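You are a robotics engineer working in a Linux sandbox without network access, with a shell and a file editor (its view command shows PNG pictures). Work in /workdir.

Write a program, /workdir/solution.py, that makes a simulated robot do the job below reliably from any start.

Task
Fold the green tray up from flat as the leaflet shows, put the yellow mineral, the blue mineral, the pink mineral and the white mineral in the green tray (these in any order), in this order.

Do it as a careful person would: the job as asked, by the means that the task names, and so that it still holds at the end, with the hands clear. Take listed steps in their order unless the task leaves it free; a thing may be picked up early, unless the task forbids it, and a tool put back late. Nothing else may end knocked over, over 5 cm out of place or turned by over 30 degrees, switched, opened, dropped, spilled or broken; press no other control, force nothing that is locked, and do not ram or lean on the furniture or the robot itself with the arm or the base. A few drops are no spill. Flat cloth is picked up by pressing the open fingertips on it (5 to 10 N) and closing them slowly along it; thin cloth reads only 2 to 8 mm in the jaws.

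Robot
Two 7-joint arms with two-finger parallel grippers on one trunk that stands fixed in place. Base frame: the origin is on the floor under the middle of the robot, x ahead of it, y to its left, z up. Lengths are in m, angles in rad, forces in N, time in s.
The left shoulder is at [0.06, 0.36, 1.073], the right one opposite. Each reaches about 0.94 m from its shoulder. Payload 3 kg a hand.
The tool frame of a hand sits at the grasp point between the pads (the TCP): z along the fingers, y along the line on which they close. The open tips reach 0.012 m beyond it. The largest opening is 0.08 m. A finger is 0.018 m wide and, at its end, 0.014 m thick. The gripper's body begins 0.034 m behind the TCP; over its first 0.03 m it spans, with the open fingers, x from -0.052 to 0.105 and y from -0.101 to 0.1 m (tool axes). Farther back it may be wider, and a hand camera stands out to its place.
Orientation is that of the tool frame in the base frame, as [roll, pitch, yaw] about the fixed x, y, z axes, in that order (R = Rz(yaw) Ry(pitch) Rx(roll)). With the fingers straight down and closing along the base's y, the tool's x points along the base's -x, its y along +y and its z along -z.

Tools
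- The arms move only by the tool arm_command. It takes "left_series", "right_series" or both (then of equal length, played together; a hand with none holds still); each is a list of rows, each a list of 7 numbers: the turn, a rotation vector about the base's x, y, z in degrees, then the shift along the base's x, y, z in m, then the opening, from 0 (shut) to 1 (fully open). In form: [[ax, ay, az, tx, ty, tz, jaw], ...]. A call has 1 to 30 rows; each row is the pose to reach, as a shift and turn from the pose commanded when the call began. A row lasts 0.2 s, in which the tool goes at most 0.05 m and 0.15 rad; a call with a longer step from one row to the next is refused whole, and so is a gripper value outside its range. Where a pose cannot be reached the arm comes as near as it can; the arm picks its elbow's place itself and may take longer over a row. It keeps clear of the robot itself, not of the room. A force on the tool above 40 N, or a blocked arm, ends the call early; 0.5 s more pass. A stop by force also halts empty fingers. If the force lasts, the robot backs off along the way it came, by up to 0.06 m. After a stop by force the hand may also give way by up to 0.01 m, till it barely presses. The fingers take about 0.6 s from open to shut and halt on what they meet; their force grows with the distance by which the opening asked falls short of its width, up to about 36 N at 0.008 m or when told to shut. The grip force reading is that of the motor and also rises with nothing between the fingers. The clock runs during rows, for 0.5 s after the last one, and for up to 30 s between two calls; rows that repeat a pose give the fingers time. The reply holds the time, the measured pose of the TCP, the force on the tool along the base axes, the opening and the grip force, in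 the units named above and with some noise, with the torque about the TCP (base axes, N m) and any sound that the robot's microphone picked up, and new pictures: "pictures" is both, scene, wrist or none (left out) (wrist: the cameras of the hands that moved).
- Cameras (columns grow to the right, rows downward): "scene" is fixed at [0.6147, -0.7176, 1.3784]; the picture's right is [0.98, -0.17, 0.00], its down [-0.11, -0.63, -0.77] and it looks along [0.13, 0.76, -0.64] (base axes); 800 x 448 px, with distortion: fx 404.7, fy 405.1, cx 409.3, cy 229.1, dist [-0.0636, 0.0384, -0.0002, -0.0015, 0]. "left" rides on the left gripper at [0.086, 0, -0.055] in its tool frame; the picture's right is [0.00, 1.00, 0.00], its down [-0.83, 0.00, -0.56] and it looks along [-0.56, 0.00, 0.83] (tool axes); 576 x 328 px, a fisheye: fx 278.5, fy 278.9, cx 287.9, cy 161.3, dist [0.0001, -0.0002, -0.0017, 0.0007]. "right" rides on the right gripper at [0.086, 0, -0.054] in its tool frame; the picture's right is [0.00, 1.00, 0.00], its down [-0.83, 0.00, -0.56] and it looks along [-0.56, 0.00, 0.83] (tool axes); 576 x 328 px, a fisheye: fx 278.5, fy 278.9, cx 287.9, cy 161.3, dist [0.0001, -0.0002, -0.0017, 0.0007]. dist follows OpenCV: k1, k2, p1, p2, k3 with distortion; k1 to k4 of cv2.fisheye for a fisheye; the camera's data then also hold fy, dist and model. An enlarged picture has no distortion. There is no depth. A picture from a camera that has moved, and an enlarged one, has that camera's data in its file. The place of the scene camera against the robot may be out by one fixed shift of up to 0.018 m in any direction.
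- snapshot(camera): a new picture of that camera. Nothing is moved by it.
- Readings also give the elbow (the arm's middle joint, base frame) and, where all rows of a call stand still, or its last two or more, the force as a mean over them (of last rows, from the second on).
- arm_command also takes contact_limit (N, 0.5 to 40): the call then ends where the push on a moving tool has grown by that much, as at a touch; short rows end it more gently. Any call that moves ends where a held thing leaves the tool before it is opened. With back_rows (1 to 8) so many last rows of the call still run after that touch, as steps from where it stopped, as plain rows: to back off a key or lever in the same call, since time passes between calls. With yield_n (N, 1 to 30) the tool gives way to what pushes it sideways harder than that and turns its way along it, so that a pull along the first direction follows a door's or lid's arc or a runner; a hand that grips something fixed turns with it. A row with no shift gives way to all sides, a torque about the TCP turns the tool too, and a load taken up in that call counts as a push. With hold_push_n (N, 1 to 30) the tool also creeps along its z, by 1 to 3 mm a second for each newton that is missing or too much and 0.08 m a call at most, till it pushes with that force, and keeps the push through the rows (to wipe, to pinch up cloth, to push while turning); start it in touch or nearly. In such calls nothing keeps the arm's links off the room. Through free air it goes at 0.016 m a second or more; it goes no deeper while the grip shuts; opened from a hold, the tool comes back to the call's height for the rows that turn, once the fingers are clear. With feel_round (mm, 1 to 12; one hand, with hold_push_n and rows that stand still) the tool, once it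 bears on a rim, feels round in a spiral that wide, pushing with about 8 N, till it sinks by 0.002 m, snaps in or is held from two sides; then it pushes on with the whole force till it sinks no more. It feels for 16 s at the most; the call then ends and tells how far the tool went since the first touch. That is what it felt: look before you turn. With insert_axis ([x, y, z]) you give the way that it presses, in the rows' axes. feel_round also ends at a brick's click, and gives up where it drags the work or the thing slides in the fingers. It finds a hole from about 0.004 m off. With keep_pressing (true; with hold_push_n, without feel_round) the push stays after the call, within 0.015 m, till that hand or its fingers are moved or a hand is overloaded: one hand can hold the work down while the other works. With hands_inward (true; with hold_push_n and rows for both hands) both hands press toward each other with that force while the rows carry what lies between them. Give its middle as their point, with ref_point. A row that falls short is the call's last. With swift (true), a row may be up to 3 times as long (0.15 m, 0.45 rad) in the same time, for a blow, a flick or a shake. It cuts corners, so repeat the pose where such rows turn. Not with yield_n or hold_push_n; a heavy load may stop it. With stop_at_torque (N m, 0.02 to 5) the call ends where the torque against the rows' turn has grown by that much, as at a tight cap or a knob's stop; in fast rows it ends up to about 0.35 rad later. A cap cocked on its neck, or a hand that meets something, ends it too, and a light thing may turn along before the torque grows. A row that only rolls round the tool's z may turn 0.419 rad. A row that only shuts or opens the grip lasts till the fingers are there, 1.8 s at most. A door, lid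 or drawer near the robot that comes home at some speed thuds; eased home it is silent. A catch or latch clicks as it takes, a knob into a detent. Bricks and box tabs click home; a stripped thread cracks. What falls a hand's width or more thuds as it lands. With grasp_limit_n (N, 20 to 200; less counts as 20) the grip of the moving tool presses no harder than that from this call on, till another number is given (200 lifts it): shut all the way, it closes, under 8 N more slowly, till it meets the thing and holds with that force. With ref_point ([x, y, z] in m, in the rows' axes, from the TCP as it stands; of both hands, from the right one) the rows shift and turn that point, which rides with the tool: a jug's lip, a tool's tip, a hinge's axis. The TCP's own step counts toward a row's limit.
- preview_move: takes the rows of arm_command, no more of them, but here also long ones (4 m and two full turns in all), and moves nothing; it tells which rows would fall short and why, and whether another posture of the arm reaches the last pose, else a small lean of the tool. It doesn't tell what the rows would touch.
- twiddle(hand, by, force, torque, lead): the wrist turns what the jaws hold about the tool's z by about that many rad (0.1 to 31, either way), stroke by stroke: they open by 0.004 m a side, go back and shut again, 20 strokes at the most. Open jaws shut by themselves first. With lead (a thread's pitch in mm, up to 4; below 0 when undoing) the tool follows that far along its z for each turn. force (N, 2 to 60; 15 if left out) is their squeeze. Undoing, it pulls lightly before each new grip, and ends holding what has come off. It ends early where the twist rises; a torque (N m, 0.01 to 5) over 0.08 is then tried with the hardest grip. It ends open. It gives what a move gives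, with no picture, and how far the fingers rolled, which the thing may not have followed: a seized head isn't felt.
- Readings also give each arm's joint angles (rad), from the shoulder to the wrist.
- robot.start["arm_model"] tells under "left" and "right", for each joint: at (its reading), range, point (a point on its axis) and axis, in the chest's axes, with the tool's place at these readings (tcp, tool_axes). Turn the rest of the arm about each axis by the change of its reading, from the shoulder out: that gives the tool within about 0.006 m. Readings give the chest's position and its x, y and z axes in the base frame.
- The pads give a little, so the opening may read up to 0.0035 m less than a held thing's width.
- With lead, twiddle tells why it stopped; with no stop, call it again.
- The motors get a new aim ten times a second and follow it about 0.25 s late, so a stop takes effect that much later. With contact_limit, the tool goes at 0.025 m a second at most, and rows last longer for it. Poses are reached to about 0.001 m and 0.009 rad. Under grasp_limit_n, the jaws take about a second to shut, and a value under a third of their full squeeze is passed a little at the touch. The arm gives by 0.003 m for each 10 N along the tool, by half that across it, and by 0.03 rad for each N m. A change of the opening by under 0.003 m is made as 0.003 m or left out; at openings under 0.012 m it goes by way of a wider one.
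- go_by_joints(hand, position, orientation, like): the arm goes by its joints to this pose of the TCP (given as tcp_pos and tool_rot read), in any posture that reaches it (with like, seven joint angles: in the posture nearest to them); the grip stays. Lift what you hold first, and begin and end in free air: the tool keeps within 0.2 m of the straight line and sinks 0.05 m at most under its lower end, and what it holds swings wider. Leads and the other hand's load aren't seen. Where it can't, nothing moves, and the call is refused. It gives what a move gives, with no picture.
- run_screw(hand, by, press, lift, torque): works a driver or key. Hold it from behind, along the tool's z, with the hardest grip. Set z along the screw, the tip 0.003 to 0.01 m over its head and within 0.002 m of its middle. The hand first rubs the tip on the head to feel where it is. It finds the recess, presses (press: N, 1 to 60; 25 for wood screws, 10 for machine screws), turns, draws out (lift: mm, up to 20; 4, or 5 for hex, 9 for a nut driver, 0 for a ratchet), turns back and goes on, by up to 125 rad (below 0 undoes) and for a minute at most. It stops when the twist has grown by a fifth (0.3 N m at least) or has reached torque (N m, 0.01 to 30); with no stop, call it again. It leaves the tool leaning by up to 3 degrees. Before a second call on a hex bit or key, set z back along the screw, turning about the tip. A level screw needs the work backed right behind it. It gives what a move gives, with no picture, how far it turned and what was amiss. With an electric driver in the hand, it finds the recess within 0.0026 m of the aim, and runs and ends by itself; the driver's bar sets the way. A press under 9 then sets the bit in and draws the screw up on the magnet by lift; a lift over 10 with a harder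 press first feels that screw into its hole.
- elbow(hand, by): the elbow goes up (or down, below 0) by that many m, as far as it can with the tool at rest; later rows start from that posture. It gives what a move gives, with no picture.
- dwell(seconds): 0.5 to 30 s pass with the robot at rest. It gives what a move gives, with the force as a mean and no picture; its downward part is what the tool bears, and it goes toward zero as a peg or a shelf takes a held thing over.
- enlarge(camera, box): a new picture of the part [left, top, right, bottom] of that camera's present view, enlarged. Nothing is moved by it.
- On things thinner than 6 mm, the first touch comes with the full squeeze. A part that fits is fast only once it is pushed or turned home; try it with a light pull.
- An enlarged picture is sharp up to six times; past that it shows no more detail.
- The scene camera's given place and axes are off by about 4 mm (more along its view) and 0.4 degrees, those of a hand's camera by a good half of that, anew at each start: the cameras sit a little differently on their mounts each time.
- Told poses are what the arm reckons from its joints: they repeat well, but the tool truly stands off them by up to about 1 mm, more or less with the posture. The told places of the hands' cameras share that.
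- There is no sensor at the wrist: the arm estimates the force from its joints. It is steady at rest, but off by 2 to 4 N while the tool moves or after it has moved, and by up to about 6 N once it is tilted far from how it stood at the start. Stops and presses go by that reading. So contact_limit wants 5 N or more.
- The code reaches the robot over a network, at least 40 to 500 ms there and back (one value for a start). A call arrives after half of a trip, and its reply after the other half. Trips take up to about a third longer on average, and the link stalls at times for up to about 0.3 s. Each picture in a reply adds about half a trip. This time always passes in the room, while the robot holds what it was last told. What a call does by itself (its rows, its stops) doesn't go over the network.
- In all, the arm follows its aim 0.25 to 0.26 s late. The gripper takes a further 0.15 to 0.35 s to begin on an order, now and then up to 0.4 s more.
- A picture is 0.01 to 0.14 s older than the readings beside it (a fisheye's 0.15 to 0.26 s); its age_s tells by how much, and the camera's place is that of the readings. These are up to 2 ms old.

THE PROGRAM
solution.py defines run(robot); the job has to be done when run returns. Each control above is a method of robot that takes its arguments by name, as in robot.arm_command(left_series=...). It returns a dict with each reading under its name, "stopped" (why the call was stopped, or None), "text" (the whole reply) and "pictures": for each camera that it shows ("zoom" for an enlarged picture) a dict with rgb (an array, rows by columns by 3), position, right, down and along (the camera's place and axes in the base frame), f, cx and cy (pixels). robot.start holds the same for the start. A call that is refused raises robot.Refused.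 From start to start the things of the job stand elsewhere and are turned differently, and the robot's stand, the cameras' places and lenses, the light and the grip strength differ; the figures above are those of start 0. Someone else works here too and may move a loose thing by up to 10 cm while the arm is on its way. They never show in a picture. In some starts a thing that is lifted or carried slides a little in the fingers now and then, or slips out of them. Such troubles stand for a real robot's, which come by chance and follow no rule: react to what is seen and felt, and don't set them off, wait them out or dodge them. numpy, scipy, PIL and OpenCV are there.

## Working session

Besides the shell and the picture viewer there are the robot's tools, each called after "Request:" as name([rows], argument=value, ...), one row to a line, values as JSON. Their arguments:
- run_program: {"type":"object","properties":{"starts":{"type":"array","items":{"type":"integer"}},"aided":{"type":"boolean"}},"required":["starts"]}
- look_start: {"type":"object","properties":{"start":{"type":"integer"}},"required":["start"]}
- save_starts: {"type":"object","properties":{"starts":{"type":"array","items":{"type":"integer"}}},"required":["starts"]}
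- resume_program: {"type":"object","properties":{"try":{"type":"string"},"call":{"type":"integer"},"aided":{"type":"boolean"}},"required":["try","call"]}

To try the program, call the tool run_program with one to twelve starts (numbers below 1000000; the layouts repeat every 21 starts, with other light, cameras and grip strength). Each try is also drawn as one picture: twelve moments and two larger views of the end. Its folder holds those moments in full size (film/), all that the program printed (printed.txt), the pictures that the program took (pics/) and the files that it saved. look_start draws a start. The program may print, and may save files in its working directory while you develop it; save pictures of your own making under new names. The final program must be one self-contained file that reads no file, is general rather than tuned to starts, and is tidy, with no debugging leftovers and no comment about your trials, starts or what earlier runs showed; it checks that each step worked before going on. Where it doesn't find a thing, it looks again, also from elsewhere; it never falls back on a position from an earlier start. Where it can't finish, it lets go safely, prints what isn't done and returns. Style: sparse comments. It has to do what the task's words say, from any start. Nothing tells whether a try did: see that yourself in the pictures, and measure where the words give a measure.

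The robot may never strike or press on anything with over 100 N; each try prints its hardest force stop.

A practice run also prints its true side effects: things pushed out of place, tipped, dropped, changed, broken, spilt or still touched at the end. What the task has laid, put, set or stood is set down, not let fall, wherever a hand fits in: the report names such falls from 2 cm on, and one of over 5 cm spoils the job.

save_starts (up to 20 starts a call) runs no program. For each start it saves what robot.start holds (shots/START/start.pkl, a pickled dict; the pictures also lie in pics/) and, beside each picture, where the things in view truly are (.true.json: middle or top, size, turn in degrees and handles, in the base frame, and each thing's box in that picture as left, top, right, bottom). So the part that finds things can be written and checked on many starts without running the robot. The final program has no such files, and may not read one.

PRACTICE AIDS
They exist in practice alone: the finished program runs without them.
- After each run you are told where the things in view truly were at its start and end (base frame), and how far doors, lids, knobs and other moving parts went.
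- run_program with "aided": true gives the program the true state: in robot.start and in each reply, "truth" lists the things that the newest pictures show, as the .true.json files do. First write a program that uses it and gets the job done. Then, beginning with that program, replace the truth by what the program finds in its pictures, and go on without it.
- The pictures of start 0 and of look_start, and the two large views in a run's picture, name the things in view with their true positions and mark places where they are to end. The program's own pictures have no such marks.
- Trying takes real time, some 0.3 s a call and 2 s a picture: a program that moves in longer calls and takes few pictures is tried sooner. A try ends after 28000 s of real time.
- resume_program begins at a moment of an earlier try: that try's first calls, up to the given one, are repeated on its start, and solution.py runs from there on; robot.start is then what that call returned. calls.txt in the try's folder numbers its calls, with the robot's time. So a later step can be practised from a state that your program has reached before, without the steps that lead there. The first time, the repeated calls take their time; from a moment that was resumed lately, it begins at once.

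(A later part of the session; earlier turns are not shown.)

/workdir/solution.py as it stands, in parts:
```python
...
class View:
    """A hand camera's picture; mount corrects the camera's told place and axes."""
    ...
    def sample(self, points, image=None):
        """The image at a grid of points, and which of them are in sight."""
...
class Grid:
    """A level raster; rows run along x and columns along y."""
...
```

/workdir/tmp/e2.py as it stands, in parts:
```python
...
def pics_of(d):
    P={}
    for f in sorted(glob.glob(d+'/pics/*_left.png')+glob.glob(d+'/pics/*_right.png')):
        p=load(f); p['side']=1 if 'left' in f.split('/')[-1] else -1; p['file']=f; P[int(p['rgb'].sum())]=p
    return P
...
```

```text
Trying to put the yellow mineral in the tray: the jaws have not got its base.
Trying to put the blue mineral in the tray: what the hand held got away.
The tray is folded and holds all four minerals.

start 420015: the program ran to its end; ended at 859 s after 303 calls; force stops 1, the hardest at 40 N; side effects: none; picture: runs/097_start420015/film.png
truly, at the start (base frame, m): green tray middle [0.693, -0.07, 0.741], turned -113.0 degrees; yellow mineral middle [0.69, 0.278, 0.758], turned -82.0 degrees; green tray inside top [0.697, -0.072, 0.743], turned -113.0 degrees; blue mineral middle [0.765, 0.276, 0.759], turned -92.0 degrees; pink mineral middle [0.556, -0.346, 0.759], turned -96.0 degrees; white mineral middle [0.829, -0.234, 0.759], turned -59.0 degrees; green tray right inner wall middle [0.626, -0.229, 0.741], turned to 0.0 degrees (shut 90.0, open 0.0); green tray right front ear middle [0.57, -0.145, 0.741], turned to 0.0 degrees (shut 90.0, open 0.0); green tray right wall top middle [0.637, -0.204, 0.741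], turned to 0.0 degrees (shut 90.0, open 0.0); green tray right outer wall middle [0.647, -0.179, 0.741], turned to 0.0 degrees (shut 90.0, open 0.0); green tray left front ear middle [0.66, 0.07, 0.741], turned to 0.0 degrees (shut 90.0, open 0.0); green tray right back ear middle [0.725, -0.211, 0.741], turned to 0.0 degrees (shut 90.0, open 0.0); green tray front wall middle [0.614, -0.037, 0.741], turned to 0.0 degrees (shut 90.0, open 0.0); green tray left inner wall middle [0.759, 0.088, 0.741], turned to 0.0 degrees (shut 90.0, open 0.0); green tray left wall top middle [0.749, 0.063, 0.741], turned to 0.0 degrees (shut 90.0, open 0.0); green tray left outer wall middle [0.738, 0.038, 0.741], turned to 0.0 degrees (shut 90.0, open 0.0)
truly, at the end (base frame, m): green tray middle [0.614, -0.039, 0.741], turned -90.0 degrees; yellow mineral middle [0.641, -0.038, 0.761], turned -89.0 degrees; green tray inside top [0.618, -0.039, 0.743], turned -90.0 degrees; blue mineral middle [0.587, -0.038, 0.762], turned -91.0 degrees; pink mineral middle [0.615, -0.087, 0.762], turned 1.0 degrees; white mineral middle [0.615, 0.012, 0.762], turned -1.0 degrees; green tray right wall top middle [0.615, -0.13, 0.79], turned to 90.3 degrees (shut 90.0, open 0.0); green tray left wall top middle [0.614, 0.051, 0.79], turned to 90.3 degrees (shut 90.0, open 0.0); green tray right outer wall middle [0.615, -0.133, 0.766], turned to 89.4 degrees (shut 90.0, open 0.0); green tray right inner wall middle [0.615, -0.126, 0.766], turned to 88.9 degrees (shut 90.0, open 0.0); green tray left outer wall middle [0.614, 0.054, 0.766], turned to 89.4 degrees (shut 90.0, open 0.0); green tray left inner wall middle [0.614, 0.047, 0.766], turned to 88.8 degrees (shut 90.0, open 0.0);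 green tray front wall middle [0.552, -0.04, 0.766], turned to 89.4 degrees (shut 90.0, open 0.0); green tray back wall middle [0.676, -0.039, 0.766], turned to 89.4 degrees (shut 90.0, open 0.0)
truly, parts that move: green tray right inner wall turns from 90 (shut) to 0 (open) degrees: 0 at the start, 0 to 105.2 on the way, 88.9 at the end; green tray right front ear turns from 90 (shut) to 0 (open) degrees: 0 at the start, -19.9 to 153.1 on the way, 89.5 at the end; green tray right wall top turns from 90 (shut) to 0 (open) degrees: 0 at the start, 0 to 99.1 on the way, 90.3 at the end; green tray right outer wall turns from 90 (shut) to 0 (open) degrees: 0 at the start, 0 to 90.6 on the way, 89.4 at the end; green tray left front ear turns from 90 (shut) to 0 (open) degrees: 0 at the start, -19.9 to 151.4 on the way, 89.5 at the end; green tray right back ear turns from 90 (shut) to 0 (open) degrees: 0 at the start, -21 to 152.4 on the way, 89.5 at the end; green tray front wall turns from 90 (shut) to 0 (open) degrees: 0 at the start, -0.3 to 143.1 on the way, 89.4 at the end; green tray left inner wall turns from 90 (shut) to 0 (open) degrees: 0 at the start, 0 to 107.4 on the way, 88.8 at the end
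Trying to roll the right end in: a hand met something.
The tray is folded and holds all four minerals.

start 420017: the program ran to its end; ended at 830 s after 319 calls; force stops 0; side effects: none; picture: runs/097_start420017/film.png
truly, at the start (base frame, m): green tray middle [0.719, -0.079, 0.741], turned -58.0 degrees; yellow mineral middle [0.692, 0.242, 0.758], turned -74.0 degrees; green tray inside top [0.723, -0.077, 0.743], turned -58.0 degrees; blue mineral middle [0.806, 0.27, 0.759], turned -119.0 degrees; pink mineral middle [0.567, -0.253, 0.759], turned -59.0 degrees; white mineral middle [0.713, -0.3, 0.759], turned -90.0 degrees; green tray left inner wall middle [0.63, 0.068, 0.741], turned to 0.0 degrees (shut 90.0, open 0.0); green tray left wall top middle [0.644, 0.045, 0.741], turned to 0.0 degrees (shut 90.0, open 0.0); green tray left outer wall middle [0.658, 0.021, 0.741], turned to 0.0 degrees (shut 90.0, open 0.0); green tray left front ear middle [0.586, -0.023, 0.741], turned to 0.0 degrees (shut 90.0, open 0.0); green tray left back ear middle [0.73, 0.065, 0.741], turned to 0.0 degrees (shut 90.0, open 0.0); green tray front wall middle [0.646, -0.123, 0.741], turned to 0.0 degrees (shut 90.0, open 0.0); green tray right front ear middle [0.709, -0.222, 0.741], turned to 0.0 degrees (shut 90.0, open 0.0); green tray right outer wall middle [0.781, -0.179, 0.741], turned to 0.0 degrees (shut 90.0, open 0.0); green tray right wall top middle [0.795, -0.202, 0.741], turned to 0.0 degrees (shut 90.0, open 0.0); green tray back wall middle [0.792, -0.034, 0.741], turned to -0.0 degrees (shut 90.0, open 0.0)
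truly, at the end (base frame, m): green tray middle [0.62, -0.041, 0.741], turned -91.0 degrees; yellow mineral middle [0.646, -0.041, 0.761], turned -92.0 degrees; green tray inside top [0.624, -0.041, 0.743], turned -91.0 degrees; blue mineral middle [0.594, -0.039, 0.762], turned -93.0 degrees; pink mineral middle [0.62, -0.091, 0.762], turned -1.0 degrees; white mineral middle [0.623, 0.011, 0.762], turned 89.0 degrees; green tray right wall top middle [0.618, -0.131, 0.79], turned to 89.3 degrees (shut 90.0, open 0.0); green tray left wall top middle [0.622, 0.049, 0.79], turned to 88.8 degrees (shut 90.0, open 0.0); green tray right outer wall middle [0.618, -0.135, 0.766], turned to 89.4 degrees (shut 90.0, open 0.0); green tray right inner wall middle [0.618, -0.128, 0.766], turned to 89.9 degrees (shut 90.0, open 0.0); green tray left outer wall middle [0.622, 0.052, 0.766], turned to 89.4 degrees (shut 90.0, open 0.0); green tray left front ear middle [0.587, 0.05, 0.765], turned to 89.5 degrees (shut 90.0, open 0.0); green tray left inner wall middle [0.622, 0.045, 0.766], turned to 90.4 degrees (shut 90.0, open 0.0); green tray front wall middle [0.558, -0.04, 0.766], turned to 89.4 degrees (shut 90.0, open 0.0); green tray back wall middle [0.682, -0.042, 0.766], turned to 89.4 degrees (shut 90.0, open 0.0)
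truly, parts that move: green tray left inner wall turns from 90 (shut) to 0 (open) degrees: 0 at the start, 0 to 108.6 on the way, 90.4 at the end; green tray left wall top turns from 90 (shut) to 0 (open) degrees: 0 at the start, 0 to 98.5 on the way, 88.8 at the end; green tray left outer wall turns from 90 (shut) to 0 (open) degrees: 0 at the start, 0 to 91.3 on the way, 89.4 at the end; green tray left front ear turns from 90 (shut) to 0 (open) degrees: 0 at the start, -18.1 to 152.3 on the way, 89.5 at the end; green tray left back ear turns from 90 (shut) to 0 (open) degrees: 0 at the start, -20.6 to 150.8 on the way, 89.5 at the end; green tray front wall turns from 90 (shut) to 0 (open) degrees: 0 at the start, -0.4 to 142.4 on the way, 89.4 at the end; green tray right front ear turns from 90 (shut) to 0 (open) degrees: 0 at the start, -18.1 to 151.7 on the way, 89.5 at the end; green tray right outer wall turns from 90 (shut) to 0 (open) degrees: 0 at the start, 0 to 90.6 on the way, 89.4 at the end
Trying to move the pink mineral aside: a finger came down on something.
The tray is folded and holds all four minerals.

start 420018: the program ran to its end; ended at 779 s after 301 calls; force stops 0; side effects: none; picture: runs/097_start420018/film.png
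truly, at the start (base frame, m): green tray middle [0.685, -0.006, 0.741], turned -109.0 degrees; yellow mineral middle [0.679, 0.253, 0.758], turned -69.0 degrees; green tray inside top [0.688, -0.007, 0.743], turned -109.0 degrees; blue mineral middle [0.782, 0.246, 0.759], turned -106.0 degrees; pink mineral middle [0.573, -0.231, 0.759], turned -123.0 degrees; white mineral middle [0.845, -0.282, 0.759], turned -92.0 degrees; green tray right front ear middle [0.567, -0.089, 0.741], turned to 0.0 degrees (shut 90.0, open 0.0); green tray left front ear middle [0.643, 0.132, 0.741], turned to 0.0 degrees (shut 90.0, open 0.0); green tray right inner wall middle [0.629, -0.168, 0.741], turned to 0.0 degrees (shut 90.0, open 0.0); green tray left inner wall middle [0.74, 0.157, 0.741], turned to 0.0 degrees (shut 90.0, open 0.0); green tray right wall top middle [0.638, -0.143, 0.741], turned to 0.0 degrees (shut 90.0, open 0.0); green tray left wall top middle [0.731, 0.131, 0.741], turned to 0.0 degrees (shut 90.0, open 0.0); green tray right outer wall middle [0.647, -0.117, 0.741], turned to 0.0 degrees (shut 90.0, open 0.0); green tray left outer wall middle [0.723, 0.105, 0.741], turned to 0.0 degrees (shut 90.0, open 0.0); green tray front wall middle [0.604, 0.022, 0.741], turned to 0.0 degrees (shut 90.0, open 0.0); green tray left back ear middle [0.802, 0.077, 0.741], turned to 0.0 degrees (shut 90.0, open 0.0)
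truly, at the end (base frame, m): green tray middle [0.614, -0.036, 0.741], turned -89.0 degrees; yellow mineral middle [0.64, -0.035, 0.761], turned -87.0 degrees; green tray inside top [0.618, -0.036, 0.743], turned -89.0 degrees; blue mineral middle [0.588, -0.036, 0.762], turned -90.0 degrees; pink mineral middle [0.616, -0.086, 0.762], turned 2.0 degrees; white mineral middle [0.613, 0.013, 0.762], turned 1.0 degrees; green tray right wall top middle [0.616, -0.126, 0.79], turned to 89.9 degrees (shut 90.0, open 0.0); green tray left wall top middle [0.612, 0.054, 0.79], turned to 88.8 degrees (shut 90.0, open 0.0); green tray right outer wall middle [0.616, -0.13, 0.766], turned to 89.4 degrees (shut 90.0, open 0.0); green tray right inner wall middle [0.616, -0.123, 0.766], turned to 89.2 degrees (shut 90.0, open 0.0); green tray left outer wall middle [0.612, 0.057, 0.766], turned to 89.4 degrees (shut 90.0, open 0.0); green tray left inner wall middle [0.612, 0.05, 0.766], turned to 90.3 degrees (shut 90.0, open 0.0); green tray front wall middle [0.552, -0.038, 0.766], turned to 89.4 degrees (shut 90.0, open 0.0); green tray back wall middle [0.676, -0.035, 0.766], turned to 89.4 degrees (shut 90.0, open 0.0)
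truly, parts that move: green tray right front ear turns from 90 (shut) to 0 (open) degrees: 0 at the start, -19.1 to 156.9 on the way, 89.5 at the end; green tray left front ear turns from 90 (shut) to 0 (open) degrees: 0 at the start, -19.1 to 154.4 on the way, 89.5 at the end; green tray right inner wall turns from 90 (shut) to 0 (open) degrees: 0 at the start, 0 to 106.7 on the way, 89.2 at the end; green tray left inner wall turns from 90 (shut) to 0 (open) degrees: 0 at the start, 0 to 108.9 on the way, 90.3 at the end; green tray right wall top turns from 90 (shut) to 0 (open) degrees: 0 at the start, 0 to 99.7 on the way, 89.9 at the end; green tray left wall top turns from 90 (shut) to 0 (open) degrees: 0 at the start, 0 to 98.7 on the way, 88.8 at the end; green tray right outer wall turns from 90 (shut) to 0 (open) degrees: 0 at the start, 0 to 90.6 on the way, 89.4 at the end; green tray left outer wall turns from 90 (shut) to 0 (open) degrees: 0 at the start, 0 to 91.4 on the way, 89.4 at the end
The tray is folded and holds all four minerals.
```

```bash
cd /workdir && python3 - <<'EOF'
import re
for r in ('097_start420015','081_start315003','081_start315007'):
    L=[l.split() for l in open(f'runs/{r}/calls.txt') if re.match(r'\d+ ',l)]
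    t=[float(l[1]) for l in L]; n=[l[3] for l in L]
    for i in range(150,len(L)):
        if n[i]=='dwell' and t[i]-t[i-1]<3:
            print(r,L[i][0],' '.join('%s%.1f'%({'dwell':'D','go_by_joints':'J'}.get(n[j],''),t[j]-t[j-1]) for j in range(i-16,i+2)))
EOF
cat > tmp/endm.py <<'EOF'
import sys,glob,json,numpy as np,cv2
sys.path.insert(0,'.')
from solution import *
from PIL import Image
def load(p):
    d=json.load(open(p[:-4]+'.json')); d['rgb']=np.array(Image.open(p).convert('RGB')); return d
tiles=[]
for r in sorted(glob.glob(f'runs/{sys.argv[1]}_*')):
    p=sorted(glob.glob(r+'/pics/*_left.png'))[-2]
    g=Grid((0.518,-0.194),(0.718,0.076),0.765,0.0009)
    im=View(load(p)).sample(g.points)
    im=im[0] if isinstance(im,tuple) else im
    im=np.asarray(im,float); im=np.nan_to_num(im)
    im=(255*np.clip(im/np.percentile(im,99.5),0,1)**0.7).astype(np.uint8).copy()
    cv2.putText(im,r.split('start')[1],(4,14),0,0.5,(255,255,255),1); tiles.append(im)
while len(tiles)%4: tiles.append(tiles[0]*0)
Image.fromarray(np.vstack([np.hstack(tiles[i:i+4]) for i in range(0,len(tiles),4)])).save('tmp/m.png')
EOF
python3 tmp/endm.py 097
```

```text
097_start420015 198 2.5 D5.8 3.3 2.2 1.6 2.1 3.9 6.5 1.3 3.0 1.6 3.7 3.8 1.5 1.6 1.1 D1.8 1.6
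081_start315003 249 1.4 2.5 4.2 J1.2 6.7 1.2 2.8 1.3 3.6 3.2 1.5 1.4 1.2 1.1 1.0 1.1 D1.6 1.5
081_start315003 267 1.6 1.7 3.2 3.4 7.6 1.2 2.8 1.3 3.4 2.4 1.4 1.3 1.2 1.2 1.0 1.0 D1.6 1.6
081_start315007 165 1.6 2.0 3.9 J1.7 7.7 1.4 3.0 1.6 3.8 3.8 1.8 1.7 1.4 1.4 1.2 1.2 D1.8 1.8
081_start315007 276 2.4 2.0 3.9 3.6 1.7 1.8 3.4 3.9 5.6 2.6 3.7 2.8 1.0 1.9 2.0 2.4 D1.7 1.9
```

View /workdir/tmp/m.png

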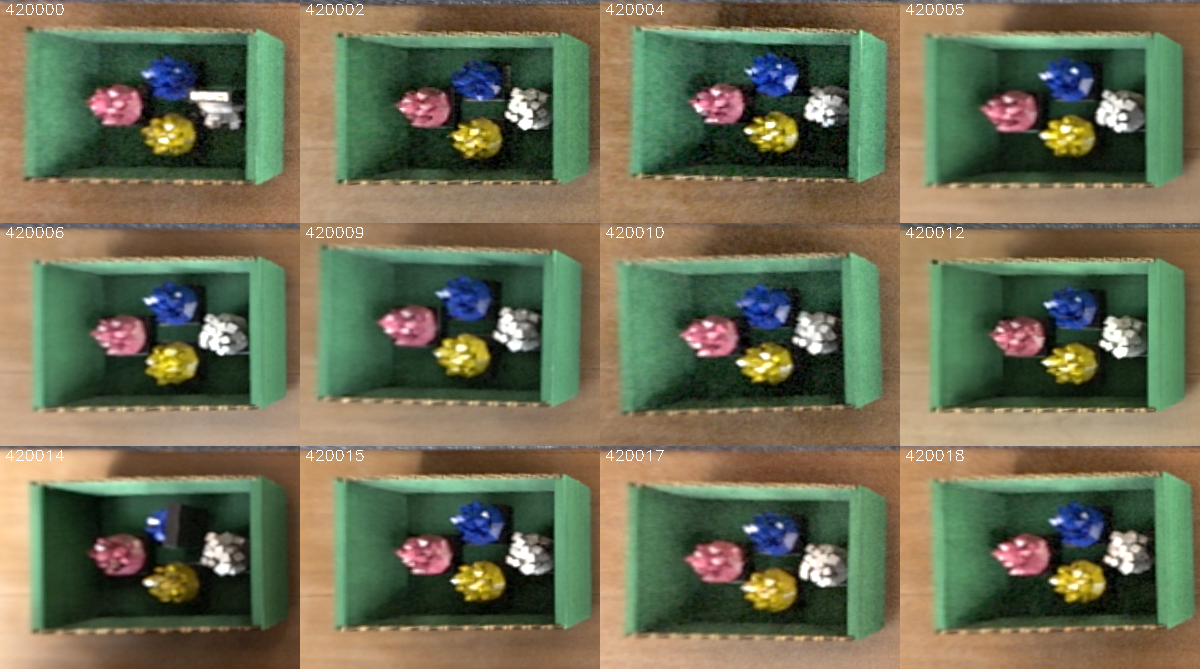

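```bash
cd /workdir && python3 - <<'EOF'
import glob,re
for p in sorted(glob.glob('runs/0[5-9]*/log.txt')):
    L=open(p).read().split('\n'); step=''
    for i,l in enumerate(L):
        if l.startswith('STEP'): step=l[5:30]
        if 'passed its limit' in l and 'raise' in step:
            print(p,step)
            for m in L[i-3:i+2]: print('  ',re.sub(r' +',' ',m)[:190])
EOF
```

```text
runs/050_start3/log.txt raise the front wall afte
    #89 t=237 arm_c L30 z=13.9 F=0,2,-0 g=8.1 (R 16) | 46 24 0 0 -0 0 1 0 - 1 0 - @0.582,-0.016,-49 t0 
    #90 t=237 arm_c L1 z=9.2 F=-0,2,2 g=8.1 (R 16) | 46 24 0 0 -0 0 1 0 - 1 0 - @0.582,-0.016,-49 t0 
    #91 t=241 arm_c R14 z=3.9 F=-6,-4,16 g=56.4 | 46 24 0 0 -0 0 1 0 - 1 0 - @0.582,-0.016,-49 t0 
    #92 t=245 arm_c L21 z=31.4 F=-2,2,-1 g=8.1 | 75 24 0 0 -0 0 0 0 - 0 -0 - @0.603,-0.033,-46 t0 stopped in row 17 (right hand): passed its limit at 40 N (the readings are from after the stop)
    #93 t=246 arm_c L3 z=31.2 F=-0,1,-3 g=23.0 | 71 24 0 0 -0 0 0 - - 0 -0 -0 @0.607,-0.034,-47 t0 
runs/050_start6/log.txt raise the front wall afte
    #78 t=234 arm_c L30 z=14.1 F=-1,-1,4 g=7.7 (R 15) | 46 24 0 0 -0 0 1 0 - 1 0 - @0.585,-0.016,-49 t0 
    #79 t=235 arm_c L1 z=9.5 F=-1,-1,3 g=7.7 (R 15) | 46 24 -0 0 -0 0 1 0 - 1 0 - @0.585,-0.016,-49 t0 
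    #80 t=238 arm_c R14 z=3.8 F=-3,-2,13 g=55.8 | 45 24 - 0 -0 0 1 0 - 1 0 -0 @0.586,-0.016,-49 t0 
    #81 t=243 arm_c L21 z=27.9 F=-0,-3,4 g=7.7 | 131 24 -1 0 -1 0 0 - - 0 0 -0 @0.588,-0.018,-49 t0 stopped in row 20 (right hand): passed its limit at 40 N (the readings are from after the sto
    #82 t=245 arm_c L3 z=27.7 F=-1,-4,4 g=22.6 | 125 24 -1 0 -1 0 0 - - 0 -0 -0 @0.595,-0.019,-49 t0 
runs/050_start7/log.txt raise the front wall afte
    #68 t=185 arm_c L18 z=102.3 F=1,-2,0 g=7.9 R18 z=135.1 F=0,-1,-0 g=57.6 | -0 24 0 0 -0 0 1 0 - 1 0 - @0.583,-0.020,-48 t0 
    #69 t=186 arm_c R3 z=65.0 F=-0,0,-0 g=57.6 | -0 24 0 0 -0 0 1 0 - 1 0 - @0.583,-0.020,-48 t0 
    #70 t=189 arm_c R11 z=12.6 F=0,0,1 g=57.6 | -0 24 0 0 -0 0 1 0 - 1 0 - @0.583,-0.020,-48 t0 
    #71 t=190 arm_c R4 z=4.9 F=1,0,0 g=54.7 | 0 24 0 0 -0 0 1 0 - 1 0 - @0.584,-0.019,-48 t0 stopped in row 4 (right hand): passed its limit at 40 N (the readings are from after the stop); the 
    #72 t=192 arm_c L3 z=102.4 F=-1,-2,2 g=23.0 | 0 24 0 0 -0 0 1 0 - 1 0 - @0.584,-0.019,-48 t0 
runs/051_start0/log.txt raise the front wall afte
    #86 t=240 arm_c R4 z=4.2 F=-5,-2,15 g=56.0 | 0 24 -0 0 -0 0 1 0 - 1 0 - @0.587,-0.018,-48 t0 
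    #87 t=241 arm_c L3 z=21.8 F=-1,-1,2 g=8.8 (R 16) | 0 24 -0 0 -0 0 1 0 - 1 0 - @0.587,-0.018,-48 t0 
    #88 t=243 arm_c L10 z=-27.7 F=-1,-1,2 g=8.8 (R 16) | 0 24 -0 0 -0 0 1 0 - 1 0 - @0.587,-0.018,-48 t0 
    #89 t=246 arm_c L30 z=-18.7 F=-2,-0,3 g=8.8 | 1 24 -0 0 -0 0 1 0 - 1 0 - @0.589,-0.020,-47 t0 stopped in row 8 (right hand): passed its limit at 40 N (the readings are from after the stop);
    #90 t=247 arm_c L3 z=-18.8 F=-2,0,2 g=24.0 | 1 24 -0 0 -0 0 1 0 - 1 0 - @0.589,-0.020,-47 t0 
runs/055_start4/log.txt raise the front wall afte
    #100 t=249 arm_c R4 z=3.9 F=-6,-4,17 g=57.0 | 0 24 0 0 -0 0 1 0 - 1 0 - @0.578,-0.013,-50 t0 
    #101 t=251 arm_c L4 z=21.4 F=0,0,-1 g=7.3 (R 18) | 0 24 0 0 -0 0 1 0 - 1 0 - @0.578,-0.013,-50 t0 
    #102 t=254 arm_c L10 z=-28.4 F=0,1,2 g=7.3 (R 18) | 0 24 0 0 -0 0 1 0 - 1 0 - @0.578,-0.013,-50 t0 
    #103 t=256 arm_c L30 z=-6.5 F=2,3,0 g=7.3 | 10 24 0 0 -0 0 1 0 - 1 0 - @0.580,-0.014,-50 t2 stopped in row 10 (right hand): passed its limit at 40 N (the readings are from after the stop); 
    #104 t=258 dwell | 10 24 0 0 -0 0 1 0 - 1 0 - @0.580,-0.014,-50 t1 
runs/063_start32/log.txt raise the front wall afte
    #103 t=283 arm_c L18 z=102.5 F=-1,-1,2 g=7.9 R18 z=133.7 F=-2,-2,1 g=56.0 | 
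    #104 t=285 arm_c R3 z=65.1 F=-3,-0,-1 g=56.0 | 
    #105 t=288 arm_c R11 z=12.3 F=-2,-1,-1 g=56.0 | 
    #106 t=289 arm_c R4 z=4.2 F=-0,-2,3 g=56.0 | stopped in row 4 (right hand): passed its limit at 40 N (the readings are from after the stop); the commanded pose is no
    #107 t=291 dwell | 
runs/063_start49/log.txt raise the front wall afte
    #78 t=218 arm_c L30 z=14.8 F=-1,1,1 g=7.3 (R 18) | 
    #79 t=219 arm_c L1 z=10.5 F=-0,1,1 g=7.3 (R 18) | 
    #80 t=223 arm_c R14 z=4.4 F=-5,-5,16 g=56.0 | 
    #81 t=227 arm_c L21 z=29.1 F=-1,0,3 g=7.3 | stopped in row 20 (right hand): passed its limit at 40 N (the readings are from after the stop); the commanded pose is n
    #82 t=229 dwell | 
runs/069_start23/log.txt raise the front wall afte
    #89 t=228 arm_c R4 z=4.1 F=-4,-3,18 g=55.9 | 
    #90 t=229 arm_c L3 z=22.5 F=-1,2,-1 g=8.0 (R 18) | 
    #91 t=232 arm_c L11 z=-27.7 F=-1,1,-1 g=8.0 (R 18) | 
    #92 t=236 arm_c L30 z=30.7 F=-2,2,-3 g=8.0 | stopped in row 19 (right hand): passed its limit at 40 N (the readings are from after the stop); the commanded pose is n
    #93 t=238 dwell | 
runs/083_start315005/log.txt raise the front wall afte
    #90 t=251 arm_c R4 z=3.9 F=-4,-6,17 g=57.4 | 0 24 0 0 -0 0 1 0 - 1 0 - @0.583,-0.015,-50 t0 
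    #91 t=252 arm_c L3 z=21.7 F=0,-0,0 g=8.1 (R 18) | 0 24 0 0 -0 0 1 0 - 1 0 - @0.584,-0.015,-50 t0 
    #92 t=255 arm_c L10 z=-27.7 F=-0,-0,0 g=8.1 (R 17) | 0 24 0 0 -0 0 1 0 - 1 0 - @0.584,-0.015,-50 t0 
    #93 t=258 arm_c L30 z=-10.6 F=-2,2,0 g=8.1 | 6 24 0 0 -0 0 1 0 - 1 0 - @0.585,-0.016,-50 t1 stopped in row 9 (right hand): passed its limit at 40 N (the readings are from after the stop); t
    #94 t=259 dwell | 6 24 0 0 -0 0 1 0 - 1 0 - @0.585,-0.015,-50 t1 
```

```bash
cd /workdir && md5sum solution.py tmp/clean_v4.py && wc -l solution.py && python3 -m py_compile solution.py && echo compiled && awk 'length>120' solution.py | wc -l && grep -nE "open\(|pickle|truth|imwrite|imread|\.save\(|np\.load|debug|TODO|trial|start [0-9]" solution.py; echo ---; grep -nE "#" solution.py | head -60; echo ---; grep -n "print(" solution.py; ls
```

```text
b224679e92683ee5193c2e792f01caaf  solution.py
b224679e92683ee5193c2e792f01caaf  tmp/clean_v4.py
1315 solution.py
compiled
0
152:        trials = [(x + move * gain, stacked(x + move * gain)) for gain in (0.5, 1, 2)]
153:        best, best_r = min(trials, key=lambda trial: trial[1] @ trial[1])
271:        trial = replace(tray, yaw=tray.yaw + turn)
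272:        score = sum(cv2.matchTemplate(vote, trial.draw(near, eye), cv2.TM_CCORR) for eye, vote in votes)
274:        found.append((score.max(), replace(trial, origin=trial.origin + [*shift, 0])))
284:        trials = [tray] + [tray.folded(where, angle) for angle in angles]
285:        costs = [np.sum(mismatch(trial, grid, maps, 1) ** 2) for trial in trials]
287:        tray = trials[int(np.argmin(costs))]
322:        trial = replace(blank, origin=np.array([x[0], x[1], blank.origin[2]]), yaw=x[2])
325:        return mismatch(trial, grid, maps, 1)
460:    def trial(spin, tilt, yaw):
475:    found = [trial(0, 0, yaw) for yaw in range(-45, 45, 3)]
476:    found += [trial(spin, tilt, yaw) for spin, tilt in TIPPED for yaw in range(0, 360, 10)]
---
20:# The blank, from hinge to hinge.
27:# A mineral about its middle, and the ways it can lie once tipped (spin about its axis, tilt).
34:# The gripper.
52:# ---------------------------------------------------------------- geometry
87:# ---------------------------------------------------------------- pictures
160:# ---------------------------------------------------------------- the tray as seen
333:# ---------------------------------------------------------------- the table and the minerals as seen
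481:# ---------------------------------------------------------------- the arms
483:# Joint angles while the hands look down on the table.
652:# ---------------------------------------------------------------- folding
653:# Card springs back, so each crease is bent far past square and held there.
740:    # The first bend needs the holder near the crease, the rest needs it out of the way.
844:    # The jaws widen so that the outer one comes down clear of the rim.
918:    # The tabs click a little before they are right down.
937:# ---------------------------------------------------------------- handling minerals
942:# Places in the tray: the middle pair, then the ends, where the jaws lie across the tray.
997:# ---------------------------------------------------------------- the job
999:# Boxes in the tray frame (u from, u to, half of v) that card and hands need to themselves.
1004:# Shifts of both cameras, for further looks.
1026:    # Looking
1101:    # Where the work is done
1131:    # Minerals
1204:    # Folding
---
1285:                print(f"While getting its bearings: {trouble}.")
1299:                print(f"Trying to {name}: {trouble}.")
1311:        print("The tray is folded and holds all four minerals.")
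1315:        print(f"Stopped: {reason}. Not done: {', '.join(job.left_to_do())}.")
__pycache__
ab.sh
dev
f.sh
lg.py
mk.sh
pics
res.py
runs
shots
solution.py
src
start0
tmp
```

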